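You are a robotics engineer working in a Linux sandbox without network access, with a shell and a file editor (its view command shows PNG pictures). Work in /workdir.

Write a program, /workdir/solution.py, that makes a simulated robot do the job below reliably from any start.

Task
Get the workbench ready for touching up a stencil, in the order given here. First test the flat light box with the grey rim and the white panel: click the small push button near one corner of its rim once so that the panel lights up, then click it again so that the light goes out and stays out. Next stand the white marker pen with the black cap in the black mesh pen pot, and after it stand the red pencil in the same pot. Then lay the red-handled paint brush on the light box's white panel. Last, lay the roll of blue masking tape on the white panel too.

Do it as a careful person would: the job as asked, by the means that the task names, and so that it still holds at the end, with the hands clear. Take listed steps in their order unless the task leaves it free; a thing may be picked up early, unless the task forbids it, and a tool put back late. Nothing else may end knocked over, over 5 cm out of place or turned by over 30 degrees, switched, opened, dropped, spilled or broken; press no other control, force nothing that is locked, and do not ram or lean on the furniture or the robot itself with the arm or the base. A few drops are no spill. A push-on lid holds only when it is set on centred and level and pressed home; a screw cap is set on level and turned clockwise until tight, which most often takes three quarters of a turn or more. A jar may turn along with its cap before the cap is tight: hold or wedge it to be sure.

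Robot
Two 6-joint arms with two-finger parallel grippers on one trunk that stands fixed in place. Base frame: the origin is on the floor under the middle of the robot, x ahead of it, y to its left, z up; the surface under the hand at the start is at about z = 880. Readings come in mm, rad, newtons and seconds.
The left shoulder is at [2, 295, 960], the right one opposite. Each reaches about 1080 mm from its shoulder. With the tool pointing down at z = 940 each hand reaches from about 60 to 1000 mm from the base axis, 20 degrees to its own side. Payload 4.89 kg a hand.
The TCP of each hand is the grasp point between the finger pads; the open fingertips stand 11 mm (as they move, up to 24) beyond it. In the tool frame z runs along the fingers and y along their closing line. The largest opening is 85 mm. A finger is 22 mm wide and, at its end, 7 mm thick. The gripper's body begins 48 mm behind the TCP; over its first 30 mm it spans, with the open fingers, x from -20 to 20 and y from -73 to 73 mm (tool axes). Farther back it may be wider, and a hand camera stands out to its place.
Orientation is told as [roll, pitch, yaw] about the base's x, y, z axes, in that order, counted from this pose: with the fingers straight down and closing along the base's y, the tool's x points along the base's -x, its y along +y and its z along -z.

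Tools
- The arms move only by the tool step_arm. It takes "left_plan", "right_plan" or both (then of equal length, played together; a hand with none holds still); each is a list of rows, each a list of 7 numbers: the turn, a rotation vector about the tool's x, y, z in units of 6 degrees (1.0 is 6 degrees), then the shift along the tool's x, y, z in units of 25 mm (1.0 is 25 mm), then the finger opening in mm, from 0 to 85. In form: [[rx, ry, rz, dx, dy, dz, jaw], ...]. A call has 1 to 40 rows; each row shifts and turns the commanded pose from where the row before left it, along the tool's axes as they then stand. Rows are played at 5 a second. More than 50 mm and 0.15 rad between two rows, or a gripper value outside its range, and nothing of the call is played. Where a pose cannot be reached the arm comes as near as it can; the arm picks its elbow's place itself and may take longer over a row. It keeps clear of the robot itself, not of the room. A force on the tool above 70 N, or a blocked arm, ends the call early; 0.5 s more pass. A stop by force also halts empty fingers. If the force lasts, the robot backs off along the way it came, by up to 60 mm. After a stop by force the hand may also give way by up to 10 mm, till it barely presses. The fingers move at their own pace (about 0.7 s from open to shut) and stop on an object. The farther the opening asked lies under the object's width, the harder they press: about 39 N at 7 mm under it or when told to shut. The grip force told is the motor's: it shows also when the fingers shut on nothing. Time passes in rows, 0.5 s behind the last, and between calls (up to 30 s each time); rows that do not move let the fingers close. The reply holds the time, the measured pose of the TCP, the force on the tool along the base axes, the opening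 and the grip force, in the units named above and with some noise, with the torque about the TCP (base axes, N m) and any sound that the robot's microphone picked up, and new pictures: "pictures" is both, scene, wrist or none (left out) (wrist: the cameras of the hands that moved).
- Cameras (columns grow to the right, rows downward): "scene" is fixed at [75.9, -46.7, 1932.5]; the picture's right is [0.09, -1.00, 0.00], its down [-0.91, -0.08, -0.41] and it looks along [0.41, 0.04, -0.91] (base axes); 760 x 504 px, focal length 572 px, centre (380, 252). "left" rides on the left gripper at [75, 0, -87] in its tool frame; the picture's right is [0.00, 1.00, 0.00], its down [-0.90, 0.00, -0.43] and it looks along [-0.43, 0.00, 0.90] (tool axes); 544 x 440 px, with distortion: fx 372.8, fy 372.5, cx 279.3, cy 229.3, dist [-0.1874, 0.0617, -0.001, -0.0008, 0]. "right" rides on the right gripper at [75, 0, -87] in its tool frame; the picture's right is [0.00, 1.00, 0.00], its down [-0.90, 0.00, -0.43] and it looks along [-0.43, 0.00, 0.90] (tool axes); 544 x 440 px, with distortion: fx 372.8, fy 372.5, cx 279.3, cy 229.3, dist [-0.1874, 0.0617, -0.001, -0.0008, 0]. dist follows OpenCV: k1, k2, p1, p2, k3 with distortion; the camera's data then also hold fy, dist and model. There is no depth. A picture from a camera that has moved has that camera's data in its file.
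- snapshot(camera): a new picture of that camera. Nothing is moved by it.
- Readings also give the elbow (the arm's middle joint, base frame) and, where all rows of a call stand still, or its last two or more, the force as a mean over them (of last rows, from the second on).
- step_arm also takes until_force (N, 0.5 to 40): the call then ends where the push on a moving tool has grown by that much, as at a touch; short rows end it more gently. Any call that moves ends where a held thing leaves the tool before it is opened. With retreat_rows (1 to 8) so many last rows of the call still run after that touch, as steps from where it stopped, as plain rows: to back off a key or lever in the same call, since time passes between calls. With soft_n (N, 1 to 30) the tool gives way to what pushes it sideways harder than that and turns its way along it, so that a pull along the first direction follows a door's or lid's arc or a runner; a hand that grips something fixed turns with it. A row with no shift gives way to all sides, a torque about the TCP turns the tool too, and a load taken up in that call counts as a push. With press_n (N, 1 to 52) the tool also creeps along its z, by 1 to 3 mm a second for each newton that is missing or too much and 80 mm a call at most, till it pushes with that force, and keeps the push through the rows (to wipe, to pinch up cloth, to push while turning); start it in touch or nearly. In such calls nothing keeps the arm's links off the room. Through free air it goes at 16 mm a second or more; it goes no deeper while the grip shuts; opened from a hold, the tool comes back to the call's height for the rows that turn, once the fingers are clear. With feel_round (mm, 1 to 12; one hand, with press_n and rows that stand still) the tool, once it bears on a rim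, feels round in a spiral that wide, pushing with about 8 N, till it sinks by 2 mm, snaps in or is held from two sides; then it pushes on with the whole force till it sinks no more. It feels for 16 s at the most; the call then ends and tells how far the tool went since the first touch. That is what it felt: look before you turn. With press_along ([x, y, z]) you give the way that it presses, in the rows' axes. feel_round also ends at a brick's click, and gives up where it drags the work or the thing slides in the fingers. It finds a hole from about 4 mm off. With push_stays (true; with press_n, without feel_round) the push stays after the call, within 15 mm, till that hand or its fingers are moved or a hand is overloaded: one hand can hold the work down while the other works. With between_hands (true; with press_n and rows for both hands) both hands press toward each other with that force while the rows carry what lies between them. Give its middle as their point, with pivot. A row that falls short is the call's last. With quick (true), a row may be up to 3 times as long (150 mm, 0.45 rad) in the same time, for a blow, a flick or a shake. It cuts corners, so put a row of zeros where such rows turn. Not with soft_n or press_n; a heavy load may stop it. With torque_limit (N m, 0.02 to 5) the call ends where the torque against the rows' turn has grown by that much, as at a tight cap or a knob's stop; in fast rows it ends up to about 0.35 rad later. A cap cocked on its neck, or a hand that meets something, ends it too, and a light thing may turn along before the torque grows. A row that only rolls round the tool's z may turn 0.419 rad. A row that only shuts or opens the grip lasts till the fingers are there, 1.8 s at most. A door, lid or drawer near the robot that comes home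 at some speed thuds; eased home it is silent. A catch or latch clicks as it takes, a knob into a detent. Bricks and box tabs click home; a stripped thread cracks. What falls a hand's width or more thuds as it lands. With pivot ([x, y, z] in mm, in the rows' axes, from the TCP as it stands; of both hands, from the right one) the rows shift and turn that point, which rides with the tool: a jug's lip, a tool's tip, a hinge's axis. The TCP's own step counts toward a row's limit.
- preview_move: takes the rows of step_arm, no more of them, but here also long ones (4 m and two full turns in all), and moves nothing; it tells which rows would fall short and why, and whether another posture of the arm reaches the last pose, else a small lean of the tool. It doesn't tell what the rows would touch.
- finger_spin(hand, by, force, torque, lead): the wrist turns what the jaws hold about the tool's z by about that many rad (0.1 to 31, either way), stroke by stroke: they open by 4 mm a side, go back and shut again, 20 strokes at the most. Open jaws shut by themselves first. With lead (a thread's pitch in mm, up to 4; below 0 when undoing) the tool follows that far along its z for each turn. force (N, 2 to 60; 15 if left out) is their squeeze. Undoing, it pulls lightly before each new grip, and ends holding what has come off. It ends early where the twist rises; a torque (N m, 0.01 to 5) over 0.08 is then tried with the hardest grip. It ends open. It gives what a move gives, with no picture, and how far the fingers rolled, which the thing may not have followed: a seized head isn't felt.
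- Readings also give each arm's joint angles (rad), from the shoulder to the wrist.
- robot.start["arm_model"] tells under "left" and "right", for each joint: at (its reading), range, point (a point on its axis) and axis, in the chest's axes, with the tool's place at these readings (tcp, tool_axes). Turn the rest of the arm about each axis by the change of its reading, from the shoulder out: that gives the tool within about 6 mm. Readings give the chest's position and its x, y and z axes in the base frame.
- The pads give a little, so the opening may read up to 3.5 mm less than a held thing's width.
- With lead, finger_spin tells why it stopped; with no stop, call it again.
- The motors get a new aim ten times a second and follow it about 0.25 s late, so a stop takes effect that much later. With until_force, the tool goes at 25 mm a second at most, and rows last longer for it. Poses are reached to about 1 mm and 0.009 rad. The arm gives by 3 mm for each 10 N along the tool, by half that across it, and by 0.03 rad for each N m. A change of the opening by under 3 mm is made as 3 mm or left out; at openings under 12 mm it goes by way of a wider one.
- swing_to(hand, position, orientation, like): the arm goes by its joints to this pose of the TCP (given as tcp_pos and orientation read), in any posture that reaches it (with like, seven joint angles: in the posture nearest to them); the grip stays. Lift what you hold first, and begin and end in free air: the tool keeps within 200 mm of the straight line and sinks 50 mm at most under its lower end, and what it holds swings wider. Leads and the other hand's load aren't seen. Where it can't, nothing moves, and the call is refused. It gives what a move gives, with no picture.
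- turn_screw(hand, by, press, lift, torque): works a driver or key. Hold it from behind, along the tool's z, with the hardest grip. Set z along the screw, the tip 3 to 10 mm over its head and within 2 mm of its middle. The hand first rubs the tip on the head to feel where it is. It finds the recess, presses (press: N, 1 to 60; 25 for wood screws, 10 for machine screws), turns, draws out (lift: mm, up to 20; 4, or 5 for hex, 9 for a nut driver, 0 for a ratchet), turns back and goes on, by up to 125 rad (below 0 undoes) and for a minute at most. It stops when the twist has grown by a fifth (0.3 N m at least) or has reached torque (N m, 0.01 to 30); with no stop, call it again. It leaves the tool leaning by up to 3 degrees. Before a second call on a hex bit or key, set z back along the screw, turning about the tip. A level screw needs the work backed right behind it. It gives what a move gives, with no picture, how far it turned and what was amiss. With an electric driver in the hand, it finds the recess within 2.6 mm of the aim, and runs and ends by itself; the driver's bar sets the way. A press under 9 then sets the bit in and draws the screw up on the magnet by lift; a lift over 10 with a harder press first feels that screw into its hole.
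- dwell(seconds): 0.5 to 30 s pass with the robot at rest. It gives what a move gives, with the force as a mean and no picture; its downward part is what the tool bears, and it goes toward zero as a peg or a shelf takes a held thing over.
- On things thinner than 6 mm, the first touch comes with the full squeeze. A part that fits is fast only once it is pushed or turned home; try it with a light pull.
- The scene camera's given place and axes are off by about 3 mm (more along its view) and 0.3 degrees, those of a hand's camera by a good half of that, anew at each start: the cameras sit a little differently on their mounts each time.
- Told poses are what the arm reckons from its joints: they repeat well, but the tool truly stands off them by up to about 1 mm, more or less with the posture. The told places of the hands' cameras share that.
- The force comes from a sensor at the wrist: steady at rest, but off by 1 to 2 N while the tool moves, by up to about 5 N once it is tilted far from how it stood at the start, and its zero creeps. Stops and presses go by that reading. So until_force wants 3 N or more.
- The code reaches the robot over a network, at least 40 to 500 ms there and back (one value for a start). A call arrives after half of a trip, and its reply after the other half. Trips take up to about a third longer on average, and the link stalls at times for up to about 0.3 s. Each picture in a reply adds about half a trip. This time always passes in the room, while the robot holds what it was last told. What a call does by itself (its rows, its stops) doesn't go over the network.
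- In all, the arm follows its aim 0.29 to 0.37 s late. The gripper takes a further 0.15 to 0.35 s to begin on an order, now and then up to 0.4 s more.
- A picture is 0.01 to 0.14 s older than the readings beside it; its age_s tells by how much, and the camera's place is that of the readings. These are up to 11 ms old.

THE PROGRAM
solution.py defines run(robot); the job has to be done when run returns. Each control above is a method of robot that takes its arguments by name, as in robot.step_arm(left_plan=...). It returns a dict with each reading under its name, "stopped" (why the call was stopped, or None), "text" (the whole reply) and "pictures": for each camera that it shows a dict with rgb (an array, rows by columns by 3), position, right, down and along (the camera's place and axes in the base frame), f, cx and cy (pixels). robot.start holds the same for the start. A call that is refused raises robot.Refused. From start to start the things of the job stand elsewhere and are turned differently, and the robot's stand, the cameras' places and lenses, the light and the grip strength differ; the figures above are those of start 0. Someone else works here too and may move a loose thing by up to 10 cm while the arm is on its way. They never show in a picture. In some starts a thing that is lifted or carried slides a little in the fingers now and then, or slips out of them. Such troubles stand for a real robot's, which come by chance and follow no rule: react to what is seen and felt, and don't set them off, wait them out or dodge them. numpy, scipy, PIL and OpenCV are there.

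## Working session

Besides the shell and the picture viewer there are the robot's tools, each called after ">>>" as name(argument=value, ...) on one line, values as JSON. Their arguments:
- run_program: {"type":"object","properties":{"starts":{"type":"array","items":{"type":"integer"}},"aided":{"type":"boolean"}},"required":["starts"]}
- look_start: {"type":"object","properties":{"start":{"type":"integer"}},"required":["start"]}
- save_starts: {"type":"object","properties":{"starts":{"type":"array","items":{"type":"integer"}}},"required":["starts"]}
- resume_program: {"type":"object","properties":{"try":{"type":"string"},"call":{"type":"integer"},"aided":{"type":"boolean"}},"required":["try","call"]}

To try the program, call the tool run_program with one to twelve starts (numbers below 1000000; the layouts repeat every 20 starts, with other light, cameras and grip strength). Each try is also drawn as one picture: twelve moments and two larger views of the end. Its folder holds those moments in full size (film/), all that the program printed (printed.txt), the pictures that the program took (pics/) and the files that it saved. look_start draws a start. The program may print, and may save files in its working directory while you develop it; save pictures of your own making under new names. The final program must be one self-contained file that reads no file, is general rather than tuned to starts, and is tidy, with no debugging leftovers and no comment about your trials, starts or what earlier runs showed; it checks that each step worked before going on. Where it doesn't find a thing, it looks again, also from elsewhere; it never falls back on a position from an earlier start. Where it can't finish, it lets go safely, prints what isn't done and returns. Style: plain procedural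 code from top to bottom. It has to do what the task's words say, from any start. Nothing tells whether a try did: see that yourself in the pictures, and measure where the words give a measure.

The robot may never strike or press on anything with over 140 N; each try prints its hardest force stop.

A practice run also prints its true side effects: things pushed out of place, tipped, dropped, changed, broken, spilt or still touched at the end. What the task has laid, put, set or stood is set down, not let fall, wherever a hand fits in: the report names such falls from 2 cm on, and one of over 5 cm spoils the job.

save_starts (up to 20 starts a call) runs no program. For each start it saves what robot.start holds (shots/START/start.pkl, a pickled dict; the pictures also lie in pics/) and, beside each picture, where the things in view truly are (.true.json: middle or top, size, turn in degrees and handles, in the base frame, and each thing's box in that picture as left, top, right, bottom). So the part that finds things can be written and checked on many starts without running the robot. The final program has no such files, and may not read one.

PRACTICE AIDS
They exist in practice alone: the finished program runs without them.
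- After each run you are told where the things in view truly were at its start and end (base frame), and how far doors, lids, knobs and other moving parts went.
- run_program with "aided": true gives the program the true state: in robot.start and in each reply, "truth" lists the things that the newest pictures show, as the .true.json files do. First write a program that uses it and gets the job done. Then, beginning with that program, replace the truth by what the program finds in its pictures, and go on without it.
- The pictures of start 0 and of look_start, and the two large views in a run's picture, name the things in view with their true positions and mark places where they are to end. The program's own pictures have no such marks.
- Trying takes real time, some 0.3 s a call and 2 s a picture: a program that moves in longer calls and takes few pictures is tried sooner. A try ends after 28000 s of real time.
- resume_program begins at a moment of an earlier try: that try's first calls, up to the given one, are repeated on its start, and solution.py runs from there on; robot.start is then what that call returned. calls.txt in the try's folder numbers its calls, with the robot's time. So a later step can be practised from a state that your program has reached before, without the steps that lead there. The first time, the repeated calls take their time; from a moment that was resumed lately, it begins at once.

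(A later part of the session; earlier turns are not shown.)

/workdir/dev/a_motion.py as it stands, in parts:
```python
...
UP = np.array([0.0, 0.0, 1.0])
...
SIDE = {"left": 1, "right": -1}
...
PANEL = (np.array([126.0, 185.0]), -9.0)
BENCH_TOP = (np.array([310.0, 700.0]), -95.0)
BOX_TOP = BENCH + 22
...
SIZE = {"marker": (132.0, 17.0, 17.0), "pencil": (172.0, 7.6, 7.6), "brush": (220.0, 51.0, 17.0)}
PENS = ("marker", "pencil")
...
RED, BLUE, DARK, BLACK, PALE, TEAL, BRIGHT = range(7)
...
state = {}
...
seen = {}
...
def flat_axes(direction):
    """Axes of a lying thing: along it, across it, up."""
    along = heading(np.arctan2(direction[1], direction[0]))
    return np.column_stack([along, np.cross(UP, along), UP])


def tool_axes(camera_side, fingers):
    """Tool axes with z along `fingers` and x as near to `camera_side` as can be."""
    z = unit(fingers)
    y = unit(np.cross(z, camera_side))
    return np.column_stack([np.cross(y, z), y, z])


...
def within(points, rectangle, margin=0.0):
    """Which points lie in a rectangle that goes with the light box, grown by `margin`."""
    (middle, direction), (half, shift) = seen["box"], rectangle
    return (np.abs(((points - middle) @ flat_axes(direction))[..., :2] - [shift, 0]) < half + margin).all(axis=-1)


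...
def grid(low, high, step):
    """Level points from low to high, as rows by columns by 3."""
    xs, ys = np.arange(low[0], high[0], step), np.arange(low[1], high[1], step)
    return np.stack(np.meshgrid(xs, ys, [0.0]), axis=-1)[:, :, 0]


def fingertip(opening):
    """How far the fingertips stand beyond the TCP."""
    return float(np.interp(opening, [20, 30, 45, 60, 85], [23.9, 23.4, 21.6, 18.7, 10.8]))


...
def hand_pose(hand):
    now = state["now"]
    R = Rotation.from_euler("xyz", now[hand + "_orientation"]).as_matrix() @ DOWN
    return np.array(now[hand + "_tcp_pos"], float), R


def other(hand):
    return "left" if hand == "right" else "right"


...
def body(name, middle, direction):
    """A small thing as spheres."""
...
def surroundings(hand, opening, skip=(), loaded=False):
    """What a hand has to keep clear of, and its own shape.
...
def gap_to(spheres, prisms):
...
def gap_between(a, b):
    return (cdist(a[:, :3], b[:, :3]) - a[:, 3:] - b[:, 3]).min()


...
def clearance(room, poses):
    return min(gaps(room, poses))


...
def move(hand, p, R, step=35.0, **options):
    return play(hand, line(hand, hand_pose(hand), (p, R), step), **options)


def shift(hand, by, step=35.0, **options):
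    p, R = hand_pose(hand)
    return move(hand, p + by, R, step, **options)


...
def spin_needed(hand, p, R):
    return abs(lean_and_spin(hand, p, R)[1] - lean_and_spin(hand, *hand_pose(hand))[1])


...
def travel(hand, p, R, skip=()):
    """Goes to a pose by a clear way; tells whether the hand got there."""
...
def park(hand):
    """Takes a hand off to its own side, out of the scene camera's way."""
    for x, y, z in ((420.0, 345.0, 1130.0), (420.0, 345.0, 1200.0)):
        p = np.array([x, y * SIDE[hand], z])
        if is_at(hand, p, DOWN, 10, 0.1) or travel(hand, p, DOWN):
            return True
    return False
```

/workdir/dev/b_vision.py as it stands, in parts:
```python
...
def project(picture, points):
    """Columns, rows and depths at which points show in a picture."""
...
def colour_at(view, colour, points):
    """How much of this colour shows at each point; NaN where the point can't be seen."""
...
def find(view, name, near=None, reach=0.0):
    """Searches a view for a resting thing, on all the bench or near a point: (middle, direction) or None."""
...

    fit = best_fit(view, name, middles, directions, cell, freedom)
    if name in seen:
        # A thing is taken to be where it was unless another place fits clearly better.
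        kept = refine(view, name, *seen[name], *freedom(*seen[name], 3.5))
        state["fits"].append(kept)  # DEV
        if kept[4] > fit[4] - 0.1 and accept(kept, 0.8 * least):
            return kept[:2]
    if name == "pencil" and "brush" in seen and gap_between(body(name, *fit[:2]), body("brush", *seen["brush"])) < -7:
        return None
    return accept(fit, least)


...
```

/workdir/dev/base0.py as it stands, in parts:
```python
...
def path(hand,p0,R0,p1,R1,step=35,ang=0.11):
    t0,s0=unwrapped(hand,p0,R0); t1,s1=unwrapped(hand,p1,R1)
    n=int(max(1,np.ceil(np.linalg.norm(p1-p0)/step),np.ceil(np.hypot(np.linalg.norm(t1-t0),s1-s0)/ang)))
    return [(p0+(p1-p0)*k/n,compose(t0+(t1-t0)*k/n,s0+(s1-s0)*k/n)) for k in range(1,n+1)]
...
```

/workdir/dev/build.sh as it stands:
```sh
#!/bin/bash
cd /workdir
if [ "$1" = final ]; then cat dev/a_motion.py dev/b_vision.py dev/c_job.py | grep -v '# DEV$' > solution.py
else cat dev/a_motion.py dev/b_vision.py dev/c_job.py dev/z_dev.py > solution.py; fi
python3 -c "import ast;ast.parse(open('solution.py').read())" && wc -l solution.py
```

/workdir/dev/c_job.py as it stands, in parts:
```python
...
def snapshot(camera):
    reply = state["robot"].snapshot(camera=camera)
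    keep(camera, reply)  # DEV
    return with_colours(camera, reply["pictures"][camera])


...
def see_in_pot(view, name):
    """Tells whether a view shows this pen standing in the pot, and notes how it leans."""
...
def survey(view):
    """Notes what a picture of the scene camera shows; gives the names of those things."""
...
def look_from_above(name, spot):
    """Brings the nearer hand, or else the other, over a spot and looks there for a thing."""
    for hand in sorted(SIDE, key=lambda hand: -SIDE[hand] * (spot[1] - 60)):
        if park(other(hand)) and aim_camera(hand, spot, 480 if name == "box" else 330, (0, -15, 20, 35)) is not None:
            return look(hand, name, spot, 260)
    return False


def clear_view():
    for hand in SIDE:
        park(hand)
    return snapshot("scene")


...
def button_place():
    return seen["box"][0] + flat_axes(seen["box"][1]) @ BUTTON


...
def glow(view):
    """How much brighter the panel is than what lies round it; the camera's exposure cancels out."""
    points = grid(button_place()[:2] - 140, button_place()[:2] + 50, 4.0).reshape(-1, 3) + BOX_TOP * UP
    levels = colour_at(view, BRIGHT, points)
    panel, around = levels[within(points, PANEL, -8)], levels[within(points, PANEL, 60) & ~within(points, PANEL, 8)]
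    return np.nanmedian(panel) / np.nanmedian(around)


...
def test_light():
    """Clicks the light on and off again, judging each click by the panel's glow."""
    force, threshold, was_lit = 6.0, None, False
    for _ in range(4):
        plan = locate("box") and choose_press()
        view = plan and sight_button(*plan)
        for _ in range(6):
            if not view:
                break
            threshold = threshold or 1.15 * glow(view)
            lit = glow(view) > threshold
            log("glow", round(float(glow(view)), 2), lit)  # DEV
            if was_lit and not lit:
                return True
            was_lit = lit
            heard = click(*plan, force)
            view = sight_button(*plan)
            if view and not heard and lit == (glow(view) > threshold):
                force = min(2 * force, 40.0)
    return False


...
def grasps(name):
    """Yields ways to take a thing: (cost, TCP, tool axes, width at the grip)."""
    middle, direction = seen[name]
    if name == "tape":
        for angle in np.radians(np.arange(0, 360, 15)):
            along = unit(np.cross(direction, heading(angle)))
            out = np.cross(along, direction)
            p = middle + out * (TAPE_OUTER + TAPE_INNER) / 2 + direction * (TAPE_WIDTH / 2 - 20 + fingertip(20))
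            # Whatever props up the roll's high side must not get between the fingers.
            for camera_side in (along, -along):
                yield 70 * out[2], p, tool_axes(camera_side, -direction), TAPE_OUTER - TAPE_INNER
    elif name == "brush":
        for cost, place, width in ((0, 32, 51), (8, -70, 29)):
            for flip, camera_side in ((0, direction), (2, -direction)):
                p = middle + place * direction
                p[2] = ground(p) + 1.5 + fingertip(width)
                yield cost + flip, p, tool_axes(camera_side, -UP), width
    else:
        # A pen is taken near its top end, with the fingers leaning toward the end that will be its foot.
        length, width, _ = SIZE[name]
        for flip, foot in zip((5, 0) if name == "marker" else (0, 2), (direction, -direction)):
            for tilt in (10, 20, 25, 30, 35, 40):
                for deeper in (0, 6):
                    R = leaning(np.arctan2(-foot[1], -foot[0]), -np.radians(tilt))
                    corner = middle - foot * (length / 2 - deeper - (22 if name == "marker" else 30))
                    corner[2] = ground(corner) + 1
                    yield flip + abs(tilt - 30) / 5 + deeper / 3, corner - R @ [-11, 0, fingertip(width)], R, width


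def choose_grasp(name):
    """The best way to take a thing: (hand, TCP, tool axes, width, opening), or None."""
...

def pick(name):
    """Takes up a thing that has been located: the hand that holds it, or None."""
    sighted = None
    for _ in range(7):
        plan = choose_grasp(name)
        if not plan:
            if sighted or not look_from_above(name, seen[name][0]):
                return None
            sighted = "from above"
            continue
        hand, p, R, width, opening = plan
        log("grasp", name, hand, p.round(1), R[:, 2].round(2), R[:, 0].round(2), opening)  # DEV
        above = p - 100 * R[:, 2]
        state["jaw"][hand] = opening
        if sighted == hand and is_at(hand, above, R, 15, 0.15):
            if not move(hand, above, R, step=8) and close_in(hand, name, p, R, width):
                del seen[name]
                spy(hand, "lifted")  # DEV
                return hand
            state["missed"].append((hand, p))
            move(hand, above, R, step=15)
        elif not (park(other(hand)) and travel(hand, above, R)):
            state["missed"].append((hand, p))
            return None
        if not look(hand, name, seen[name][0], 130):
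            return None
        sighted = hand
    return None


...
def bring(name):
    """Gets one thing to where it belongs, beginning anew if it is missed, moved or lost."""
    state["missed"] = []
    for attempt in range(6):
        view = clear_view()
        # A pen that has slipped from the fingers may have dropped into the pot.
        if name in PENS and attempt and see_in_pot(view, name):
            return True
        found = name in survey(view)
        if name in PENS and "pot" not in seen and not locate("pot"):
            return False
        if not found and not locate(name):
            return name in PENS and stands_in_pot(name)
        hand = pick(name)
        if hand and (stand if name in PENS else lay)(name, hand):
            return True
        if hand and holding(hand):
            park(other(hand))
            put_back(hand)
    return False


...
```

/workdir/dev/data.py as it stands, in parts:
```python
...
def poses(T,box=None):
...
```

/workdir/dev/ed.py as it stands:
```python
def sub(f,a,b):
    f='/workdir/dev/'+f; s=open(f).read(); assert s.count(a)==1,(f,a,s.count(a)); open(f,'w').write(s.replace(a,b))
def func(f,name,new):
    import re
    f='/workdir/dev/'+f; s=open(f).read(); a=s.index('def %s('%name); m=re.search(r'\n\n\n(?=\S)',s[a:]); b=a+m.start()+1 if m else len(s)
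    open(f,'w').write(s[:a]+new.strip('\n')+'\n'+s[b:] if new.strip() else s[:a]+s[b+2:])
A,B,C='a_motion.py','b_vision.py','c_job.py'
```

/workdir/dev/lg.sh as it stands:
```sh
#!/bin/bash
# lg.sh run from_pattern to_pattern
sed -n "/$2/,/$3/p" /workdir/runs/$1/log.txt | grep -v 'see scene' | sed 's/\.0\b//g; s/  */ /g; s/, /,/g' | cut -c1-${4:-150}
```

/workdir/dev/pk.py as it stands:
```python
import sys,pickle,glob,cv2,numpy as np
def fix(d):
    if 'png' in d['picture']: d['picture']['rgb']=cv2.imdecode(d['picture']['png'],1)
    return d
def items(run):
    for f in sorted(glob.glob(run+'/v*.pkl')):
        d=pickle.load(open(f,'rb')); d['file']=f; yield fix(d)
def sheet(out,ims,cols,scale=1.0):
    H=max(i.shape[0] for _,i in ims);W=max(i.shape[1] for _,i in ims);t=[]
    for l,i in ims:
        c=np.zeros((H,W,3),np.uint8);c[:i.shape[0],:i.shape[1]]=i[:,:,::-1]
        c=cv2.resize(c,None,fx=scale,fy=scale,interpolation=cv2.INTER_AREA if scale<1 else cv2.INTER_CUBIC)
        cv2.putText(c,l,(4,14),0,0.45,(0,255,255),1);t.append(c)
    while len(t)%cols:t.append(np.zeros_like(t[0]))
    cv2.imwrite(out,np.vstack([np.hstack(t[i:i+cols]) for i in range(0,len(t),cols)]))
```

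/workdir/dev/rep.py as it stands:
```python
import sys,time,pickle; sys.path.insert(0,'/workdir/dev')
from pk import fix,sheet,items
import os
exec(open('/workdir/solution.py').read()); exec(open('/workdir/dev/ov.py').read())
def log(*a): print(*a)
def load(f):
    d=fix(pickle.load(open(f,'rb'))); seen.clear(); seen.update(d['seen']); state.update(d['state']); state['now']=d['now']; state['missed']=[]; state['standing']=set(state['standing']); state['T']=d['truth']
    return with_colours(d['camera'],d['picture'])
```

View /tmp/o.png

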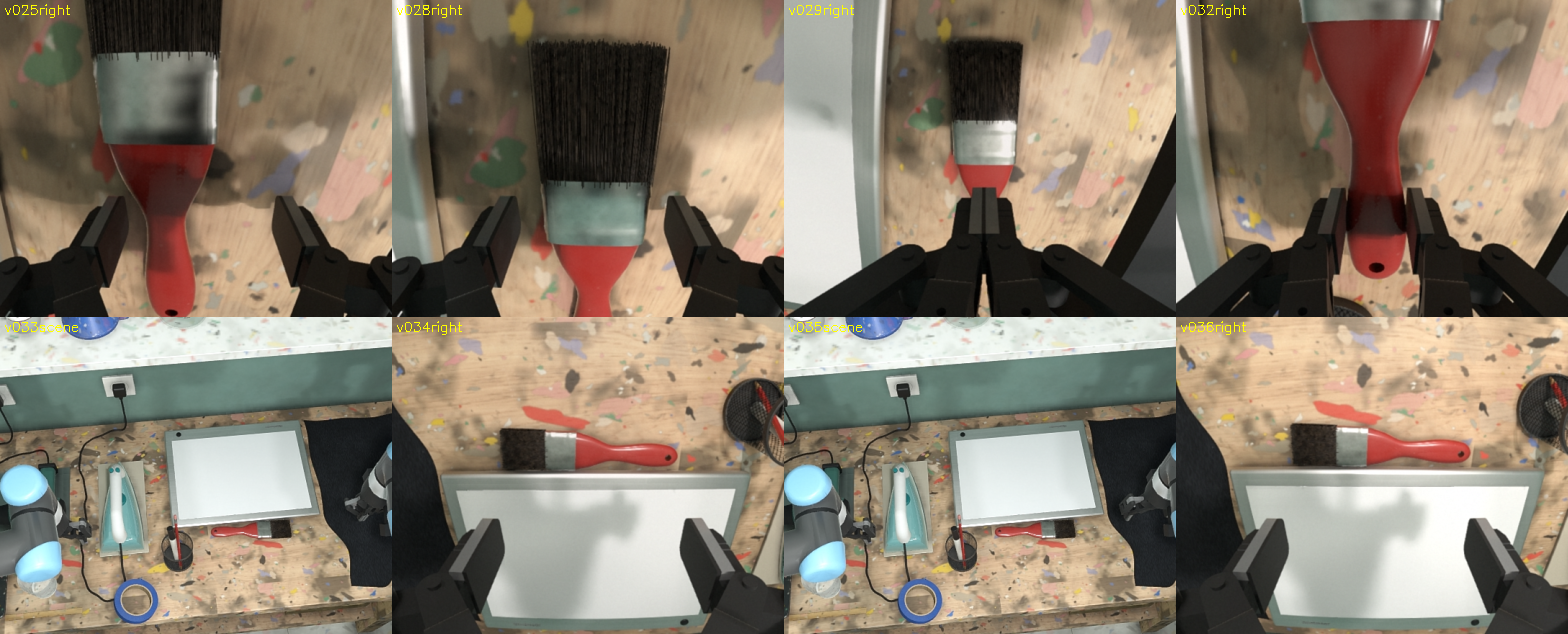

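```bash
cd /workdir && cat > /tmp/e.py <<'E'
import sys; sys.path.insert(0,'/workdir/dev')
from ed import *
sub(C,'''def pick(name):
''','''def draw_clear(name):
    """Draws a long thing away from what hems it in, with the shut fingertips pressed lightly on its top."""
    middle, direction = seen[name]
    across, options = flat_axes(direction)[:, 1], []
    for hand in SIDE:
        room = surroundings(hand, 0, [name])
        for away in (across, -across):
            freed = body(name, middle + 45 * away, direction)
            space = min(gap_to(freed, room["prisms"]), gap_between(freed, room["spheres"]), 30)
            for place in (20, -30, 50):
                p = middle + place * direction + 5 * away + (SIZE[name][2] / 2 + fingertip(0)) * UP
                for R in (tool_axes(direction, -UP), tool_axes(-direction, -UP)):
                    gap = clearance(room, [(p + 25 * UP, R), (p + 45 * away, R), (p + 60 * UP, R)])
                    if gap > 2 and within(freed[:, :3], BENCH_TOP, -20).all():
                        options.append((space + min(gap, 10) - 0.05 * abs(place) - spin_needed(hand, p, R), hand, p, R, away))
    if options:
        _, hand, p, R, away = max(options, key=lambda option: option[0])
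        log("draw", name, hand, p.round(), away.round(2))  # DEV
        state["jaw"][hand] = 0
        if park(other(hand)) and travel(hand, p + 60 * UP, R):
            if move(hand, p - 6 * UP, R, step=2, until_force=3):
                shift(hand, 45 * away, step=3, press_n=4)
            shift(hand, 60 * UP, step=10)


def pick(name):
''')
sub(C,'''            if sighted or not look_from_above(name, seen[name][0]):
                return None
            sighted = "from above"
            continue
''','''            if sighted and name in SIZE:
                draw_clear(name)
            if sighted or not look_from_above(name, seen[name][0]):
                return None
            sighted = "from above"
            continue
''')
sub(C,"((0, 32, 51), (8, -70, 29))","((0, 32, 51), (6, -42, 25), (8, -70, 29))")
sub(C,"for attempt in range(6):","for attempt in range(9):")
sub(C,"1.15 * glow(view)","1.12 * glow(view)")
sub(B,'''    if name == "pencil" and "brush" in seen and gap_between(body(name, *fit[:2]), body("brush", *seen["brush"])) < -7:
        return None
''','''    if name == "pencil" and "brush" in seen and abs(fit[1] @ seen["brush"][1]) > 0.85:
        # The brush's red handle can pass for the pencil.
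        if gap_between(body(name, *fit[:2]), body("brush", *seen["brush"])) < -7:
            return None
''')
E
python3 /tmp/e.py && dev/build.sh && cat dev/xb.sh && cat > /tmp/a.py <<'E'
exec(open('/workdir/dev/rep.py').read())
for run in ('014_start58','014_start40','013_start28'):
  for n in (2,3,4):
    v=load('runs/%s/v%03d.pkl'%(run,n))
    points = grid(button_place()[:2] - 140, button_place()[:2] + 50, 4.0).reshape(-1, 3) + BOX_TOP * UP
    c,r,_=project(v,points); ok=~np.isnan(colour_at(v,BRIGHT,points)); px=v['rgb'][np.int32(r[ok]),np.int32(c[ok])]; P=points[ok]
    print(run,n,round(float(glow(v)),2),np.median(px[within(P,PANEL,-8)],0),np.median(px[within(P, PANEL, 60) & ~within(P, PANEL, 8)],0))
v=load('runs/014_start59/v034.pkl'); seen['brush']=find(v,'brush',seen['brush'][0],100); print(seen['box'],seen['brush']); print(choose_grasp('brush'))
E
python3 /tmp/a.py; grep -n snapshot runs/014_start59/calls.txt | sed -n '31,34p'
```

```text
1330 solution.py
#!/bin/bash
cd /workdir
cat dev/a_motion.py dev/b_vision.py dev/c_job.py dev/z_dev.py $1 > solution.py
echo "$2" >> solution.py
014_start58 2 1.66 [232. 230. 230.] [136. 127. 109.]
014_start58 3 2.09 [255. 255. 255.] [118. 116. 110.]
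014_start58 4 1.68 [243. 241. 241.] [139. 135. 126.]
014_start40 2 1.62 [222. 226. 222.] [135. 127. 103.]
014_start40 3 2.23 [255. 255. 255.] [110. 110. 103.]
014_start40 4 1.62 [240. 244. 240.] [142. 142. 129.]
013_start28 2 1.8 [204. 203. 197.] [112. 107.  90.]
013_start28 3 2.83 [238. 234. 231.] [83.  81.  73.5]
013_start28 4 1.81 [217. 215. 209.] [117. 115. 105.]
(array([ 676.31385575, -107.71398636,  902.        ]), array([ 0.99994708, -0.01028745,  0.        ])) (array([ 494.1531561 , -123.10380774,  888.5       ]), array([-0.0395327 , -0.99921828,  0.        ]))
None
104:104 229.9 s snapshot
108:108 237.1 s snapshot
112:112 244.4 s snapshot
115:115 250.6 s snapshot
```

```bash
cd /workdir && cat > dev/x_from.py <<'E'


_run = run


def run(robot):
    """practice: begin at a later step"""
    global test_light, bring
    real = bring
    test_light = lambda: True
    def bring(name):
        if name in SKIP:
            SKIP.remove(name)
            if name in PENS:
                v = clear_view(); survey(v); see_in_pot(v, name)
            return True
        return real(name)
    start = dict(robot.start)
    start["pictures"] = robot.snapshot(camera="scene")["pictures"]
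    class Proxy:
        def __getattr__(self, k):
            return start if k == "start" else getattr(robot, k)
    _run(Proxy())
E
dev/xb.sh dev/x_from.py 'SKIP=["marker","pencil"]'; sed -n '109,112p' runs/014_start59/calls.txt
```

```text
109 239.3 s step_arm
110 240.9 s step_arm
111 244.3 s step_arm
112 244.4 s snapshot
```

>>> resume_program(try="014_start59", call=111, aided=true)

```text
start 59: the program ran to its end; ended at 387 s after 61 calls; force stops 0; side effects: none; picture: runs/015_start59/film.png
truly, at the start (base frame, mm): light box power button middle [820.0, 55.0, 902.0], slid to -0.0 (shut 0.0, open 2.0); black marker middle [448.0, 5.0, 888.0], turned 90.0 degrees; pen pot middle [439.0, 89.0, 929.0], turned -82.0 degrees; pencil middle [416.0, -110.0, 884.0], turned 101.0 degrees; paint brush middle [315.0, -11.0, 888.0], turned -80.0 degrees; light box top top [671.0, -110.0, 902.0], turned 90.0 degrees; masking tape middle [324.0, 208.0, 906.0], turned 73.0 degrees; iron heat dial middle [590.0, 235.0, 967.0], turned to 0.0 degrees (shut 0.0, open 270.0); iron middle [605.0, 235.0, 964.0], turned 180.0 degrees; iron cord middle [620.0, 295.0, 901.0]; mixing cup middle [395.0, 450.0, 928.0], turned 90.0 degrees; ceramic iron rest middle [605.0, 235.0, 884.0], turned 90.0 degrees; heat gun middle [656.0, 506.0, 911.0], turned 90.0 degrees; light box middle [680.0, -110.0, 891.0], turned 90.0 degrees; kitchen timer middle [775.0, 350.0, 1447.0], turned -90.0 degrees; stirring stick middle [320.0, 450.0, 882.0], turned 90.0 degrees
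truly, at the end (base frame, mm): light box power button middle [820.0, 55.0, 902.0], slid to -0.0 (shut 0.0, open 2.0); black marker middle [453.0, 97.0, 946.0], turned 26.0 degrees; pen pot middle [439.0, 89.0, 929.0], turned -82.0 degrees; pencil middle [454.0, 86.0, 955.0], turned -178.0 degrees; paint brush middle [616.0, -147.0, 910.0], turned -90.0 degrees; light box top top [671.0, -110.0, 902.0], turned 90.0 degrees; masking tape middle [713.0, -7.0, 914.0], turned 75.0 degrees; mixing cup middle [395.0, 450.0, 928.0], turned 90.0 degrees; iron heat dial middle [592.0, 237.0, 967.0], turned to 0.0 degrees (shut 0.0, open 270.0); marker cap middle [468.0, 102.0, 993.0], turned 26.0 degrees; stirring stick middle [320.0, 450.0, 882.0], turned 90.0 degrees; iron middle [607.0, 236.0, 964.0], turned 179.0 degrees; iron cord middle [623.0, 285.0, 910.0]; heat gun middle [656.0, 506.0, 911.0], turned 90.0 degrees; ceramic iron rest middle [605.0, 235.0, 884.0], turned 90.0 degrees; kitchen scale tare button middle [339.0, 575.0, 899.0], slid to -0.0 (shut 0.0, open 2.0)
truly, parts that move: light box power button slides from 0 (shut) to 2 (open) mm: -0 at the start, -0 to 1.6 on the way, -0 at the end; iron heat dial turns from 0 (shut) to 270 (open) degrees: 0 at the start, 0 to 0 on the way, 0 at the end; kitchen scale tare button slides from 0 (shut) to 2 (open) mm: -0 at the start, -0 to -0 on the way, -0 at the end; heat gun switch slides from 0 (shut) to 12 (open) mm: -0 at the start, -0 to -0 on the way, -0 at the end
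All steps are done.
```

```bash
cd /workdir && dev/lg.sh 015_start59 'STEP brush' 'STEP tape' 150 | grep -vE 'standing|route' | head -34; grep "scene brush" runs/015_start59/log.txt | head -4
cat > dev/x_drop.py <<'E'


_play, _dropped = play, []


def play(hand, poses, **options):
    """practice: each thing is let fall once, somewhere on its first carry"""
    held = state["held"][hand]
    if not held or options or len(poses) < 8 or held["name"] in _dropped or held["name"] not in DROP:
        return _play(hand, poses, **options)
    rng = np.random.default_rng(int(abs(state["robot"].start["right_tcp_pos"][1]) * 10) + len(state["held"][hand]["name"]) + 7 * len(poses))
    lifting = np.linalg.norm(poses[-1][0][:2] - poses[0][0][:2]) < 3
    if lifting and rng.random() > (0.5 if held["name"] == "tape" else 0.1):
        return _play(hand, poses, **options)
    k = int(rng.integers(2, max(3, int(len(poses) * PART))))
    _dropped.append(held["name"])
    p, R = hand_pose(hand)
    rows = []
    for n, (q, S) in enumerate(poses[:k + 3]):
        rot = Rotation.from_matrix(R.T @ S).as_rotvec(degrees=True) / 6
        rows.append([*rot.tolist(), *(R.T @ (q - p) / 25).tolist(), 0.0 if n < k else min(85.0, held["width"] + 14)])
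        p, R = q, S
    for first in range(0, len(rows), 40):
        state["now"] = state["robot"].step_arm(**{hand + "_plan": rows[first:first + 40]})
    log("DROP", held["name"], k, len(poses), poses[min(k + 1, len(poses) - 1)][0].round())
    _play(hand, [hand_pose(hand)] * 5)
    return "dropped"
E
dev/xb.sh dev/x_drop.py 'DROP=["marker","pencil","brush","tape"]; PART=0.9'
```

```text
STEP brush
PIC 3 scene
 t259 r [ 462.4 -115.9 1113.5] err [ 0.3 0.9 -1.5] F [0,-0.2,0] jaw 85.2 0 
PIC 4 right
 see right brush (0.7,1) ([494,-124,888],[-0.04,-1,0]) ERR [-1. -3. 0.] tilt 0/90
draw brush right [ 488. -144. 921.] [-1. 0.04 -0. ]
 t263 r [ 489. -143.8 980.7] err [ 0.5 -0.1 -0.2] F [-0.2,0.2,0.1] jaw 0 35.1 
 t270 r [ 489.1 -143.7 920.3] err [ 0.6 -0. 5.4] F [-0.2,-0.3,1.5] jaw 0 34.7 stopped in row 33 (right hand): the force on the tool changed by as much
 t274 r [ 444.4 -141.8 920.1] err [ 0.3 0.1 -0.2] F [1.4,-0.1,2.1] jaw 0 35 
 t276 r [ 443.9 -142. 978.7] err [-0.5 -0.2 -1.4] F [-0.2,0,-0.2] jaw 0 34.3 
 t279 r [ 419.2 -344.9 1129.5] err [-0.8 0.1 -0.5] F [0.1,0.3,-0.2] jaw 0 34.7 
PIC 5 scene
grasp brush right [ 442.9 -147.4 901.9] [-0. -0. -1.] [-0.04 -1. 0. ] 71
 t286 r [ 441.8 -147.3 1001.8] err [-1.1 0.1 -0.1] F [0.3,-0.4,0.3] jaw 71.6 0.1 
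PIC 6 right
 see right brush (0.66,1) ([451,-122,888],[-0.05,-1,0]) ERR [ 0. -3. 0.] tilt 0/90
grasp brush right [ 449.8 -153.9 901.9] [-0. -0. -1.] [-0.05 -1. 0. ] 71
 t287 r [ 449.4 -154.3 1001.5] err [-0.4 -0.4 -0.4] F [0.3,0.3,0.1] jaw 71.6 0 
 t292 r [ 450.1 -154.2 911.1] err [ 0.3 -0.3 1.2] F [-0.4,-0.2,0.3] jaw 71.6 0.1 
PIC 7 right
 see right brush low (0.51,0.78) None 
 t294 r [ 449.3 -154.4 1001.2] err [-0.5 -0.5 -0.7] F [0.3,-0.4,0.5] jaw 71.6 0 
PIC 8 right
 see right brush (0.69,1) ([451,-122,888],[-0.05,-1,0]) ERR [ 0. -3. 0.] tilt 0/90
grasp brush right [453.4 -79.8 905.2] [-0. -0. -1.] [-0.05 -1. 0. ] 45
 t296 r [ 452.9 -79.7 1005.4] err [-0.5 0.1 0.2] F [-0.1,-0.4,0.6] jaw 45.6 0.1 
PIC 9 right
 see right brush (0.92,0.67) ([451,-121,888],[-0.06,-1,0]) ERR [ 0. -2. 0.] tilt 0/90
grasp brush right [453.5 -79.3 905.2] [-0. -0. -1.] [-0.06 -1. 0. ] 45
 t298 r [ 454.5 -78.7 1004.2] err [ 1. 0.6 -0.9] F [0,-0.3,0] jaw 45.6 0 
 t303 r [453.1 -78.7 914.4] err [-0.4 0.6 1.2] F [0,0.2,0.4] jaw 45.6 0.1 
PIC 10 right
 see right brush low (0.84,0.56) ([450,-122,888],[-0.06,-1,0]) ERR [-1. -3. 0.] tilt 0/90
 t305 r [453.2 -79.5 905.2] err [-0.3 -0.2 0.1] F [0.1,-0.3,0.4] jaw 45.6 0.1 
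    see scene brush  (0.85, 1.0) ([489.0, -117.0, 888.0], [-0.03, -1.0, 0.0]) ERR [-6.  4.  0.] tilt 0/90
    see scene brush  (0.84, 1.0) ([489.0, -117.0, 888.0], [-0.03, -1.0, 0.0]) ERR [-6.  4.  0.] tilt 0/90
    see scene brush  (0.84, 1.0) ([489.0, -117.0, 888.0], [-0.03, -1.0, 0.0]) ERR [-6.  4.  0.] tilt 0/90
    see scene brush  (0.89, 1.0) ([444.0, -115.0, 888.0], [-0.04, -1.0, 0.0]) ERR [-7.  4.  0.] tilt 0/90
```

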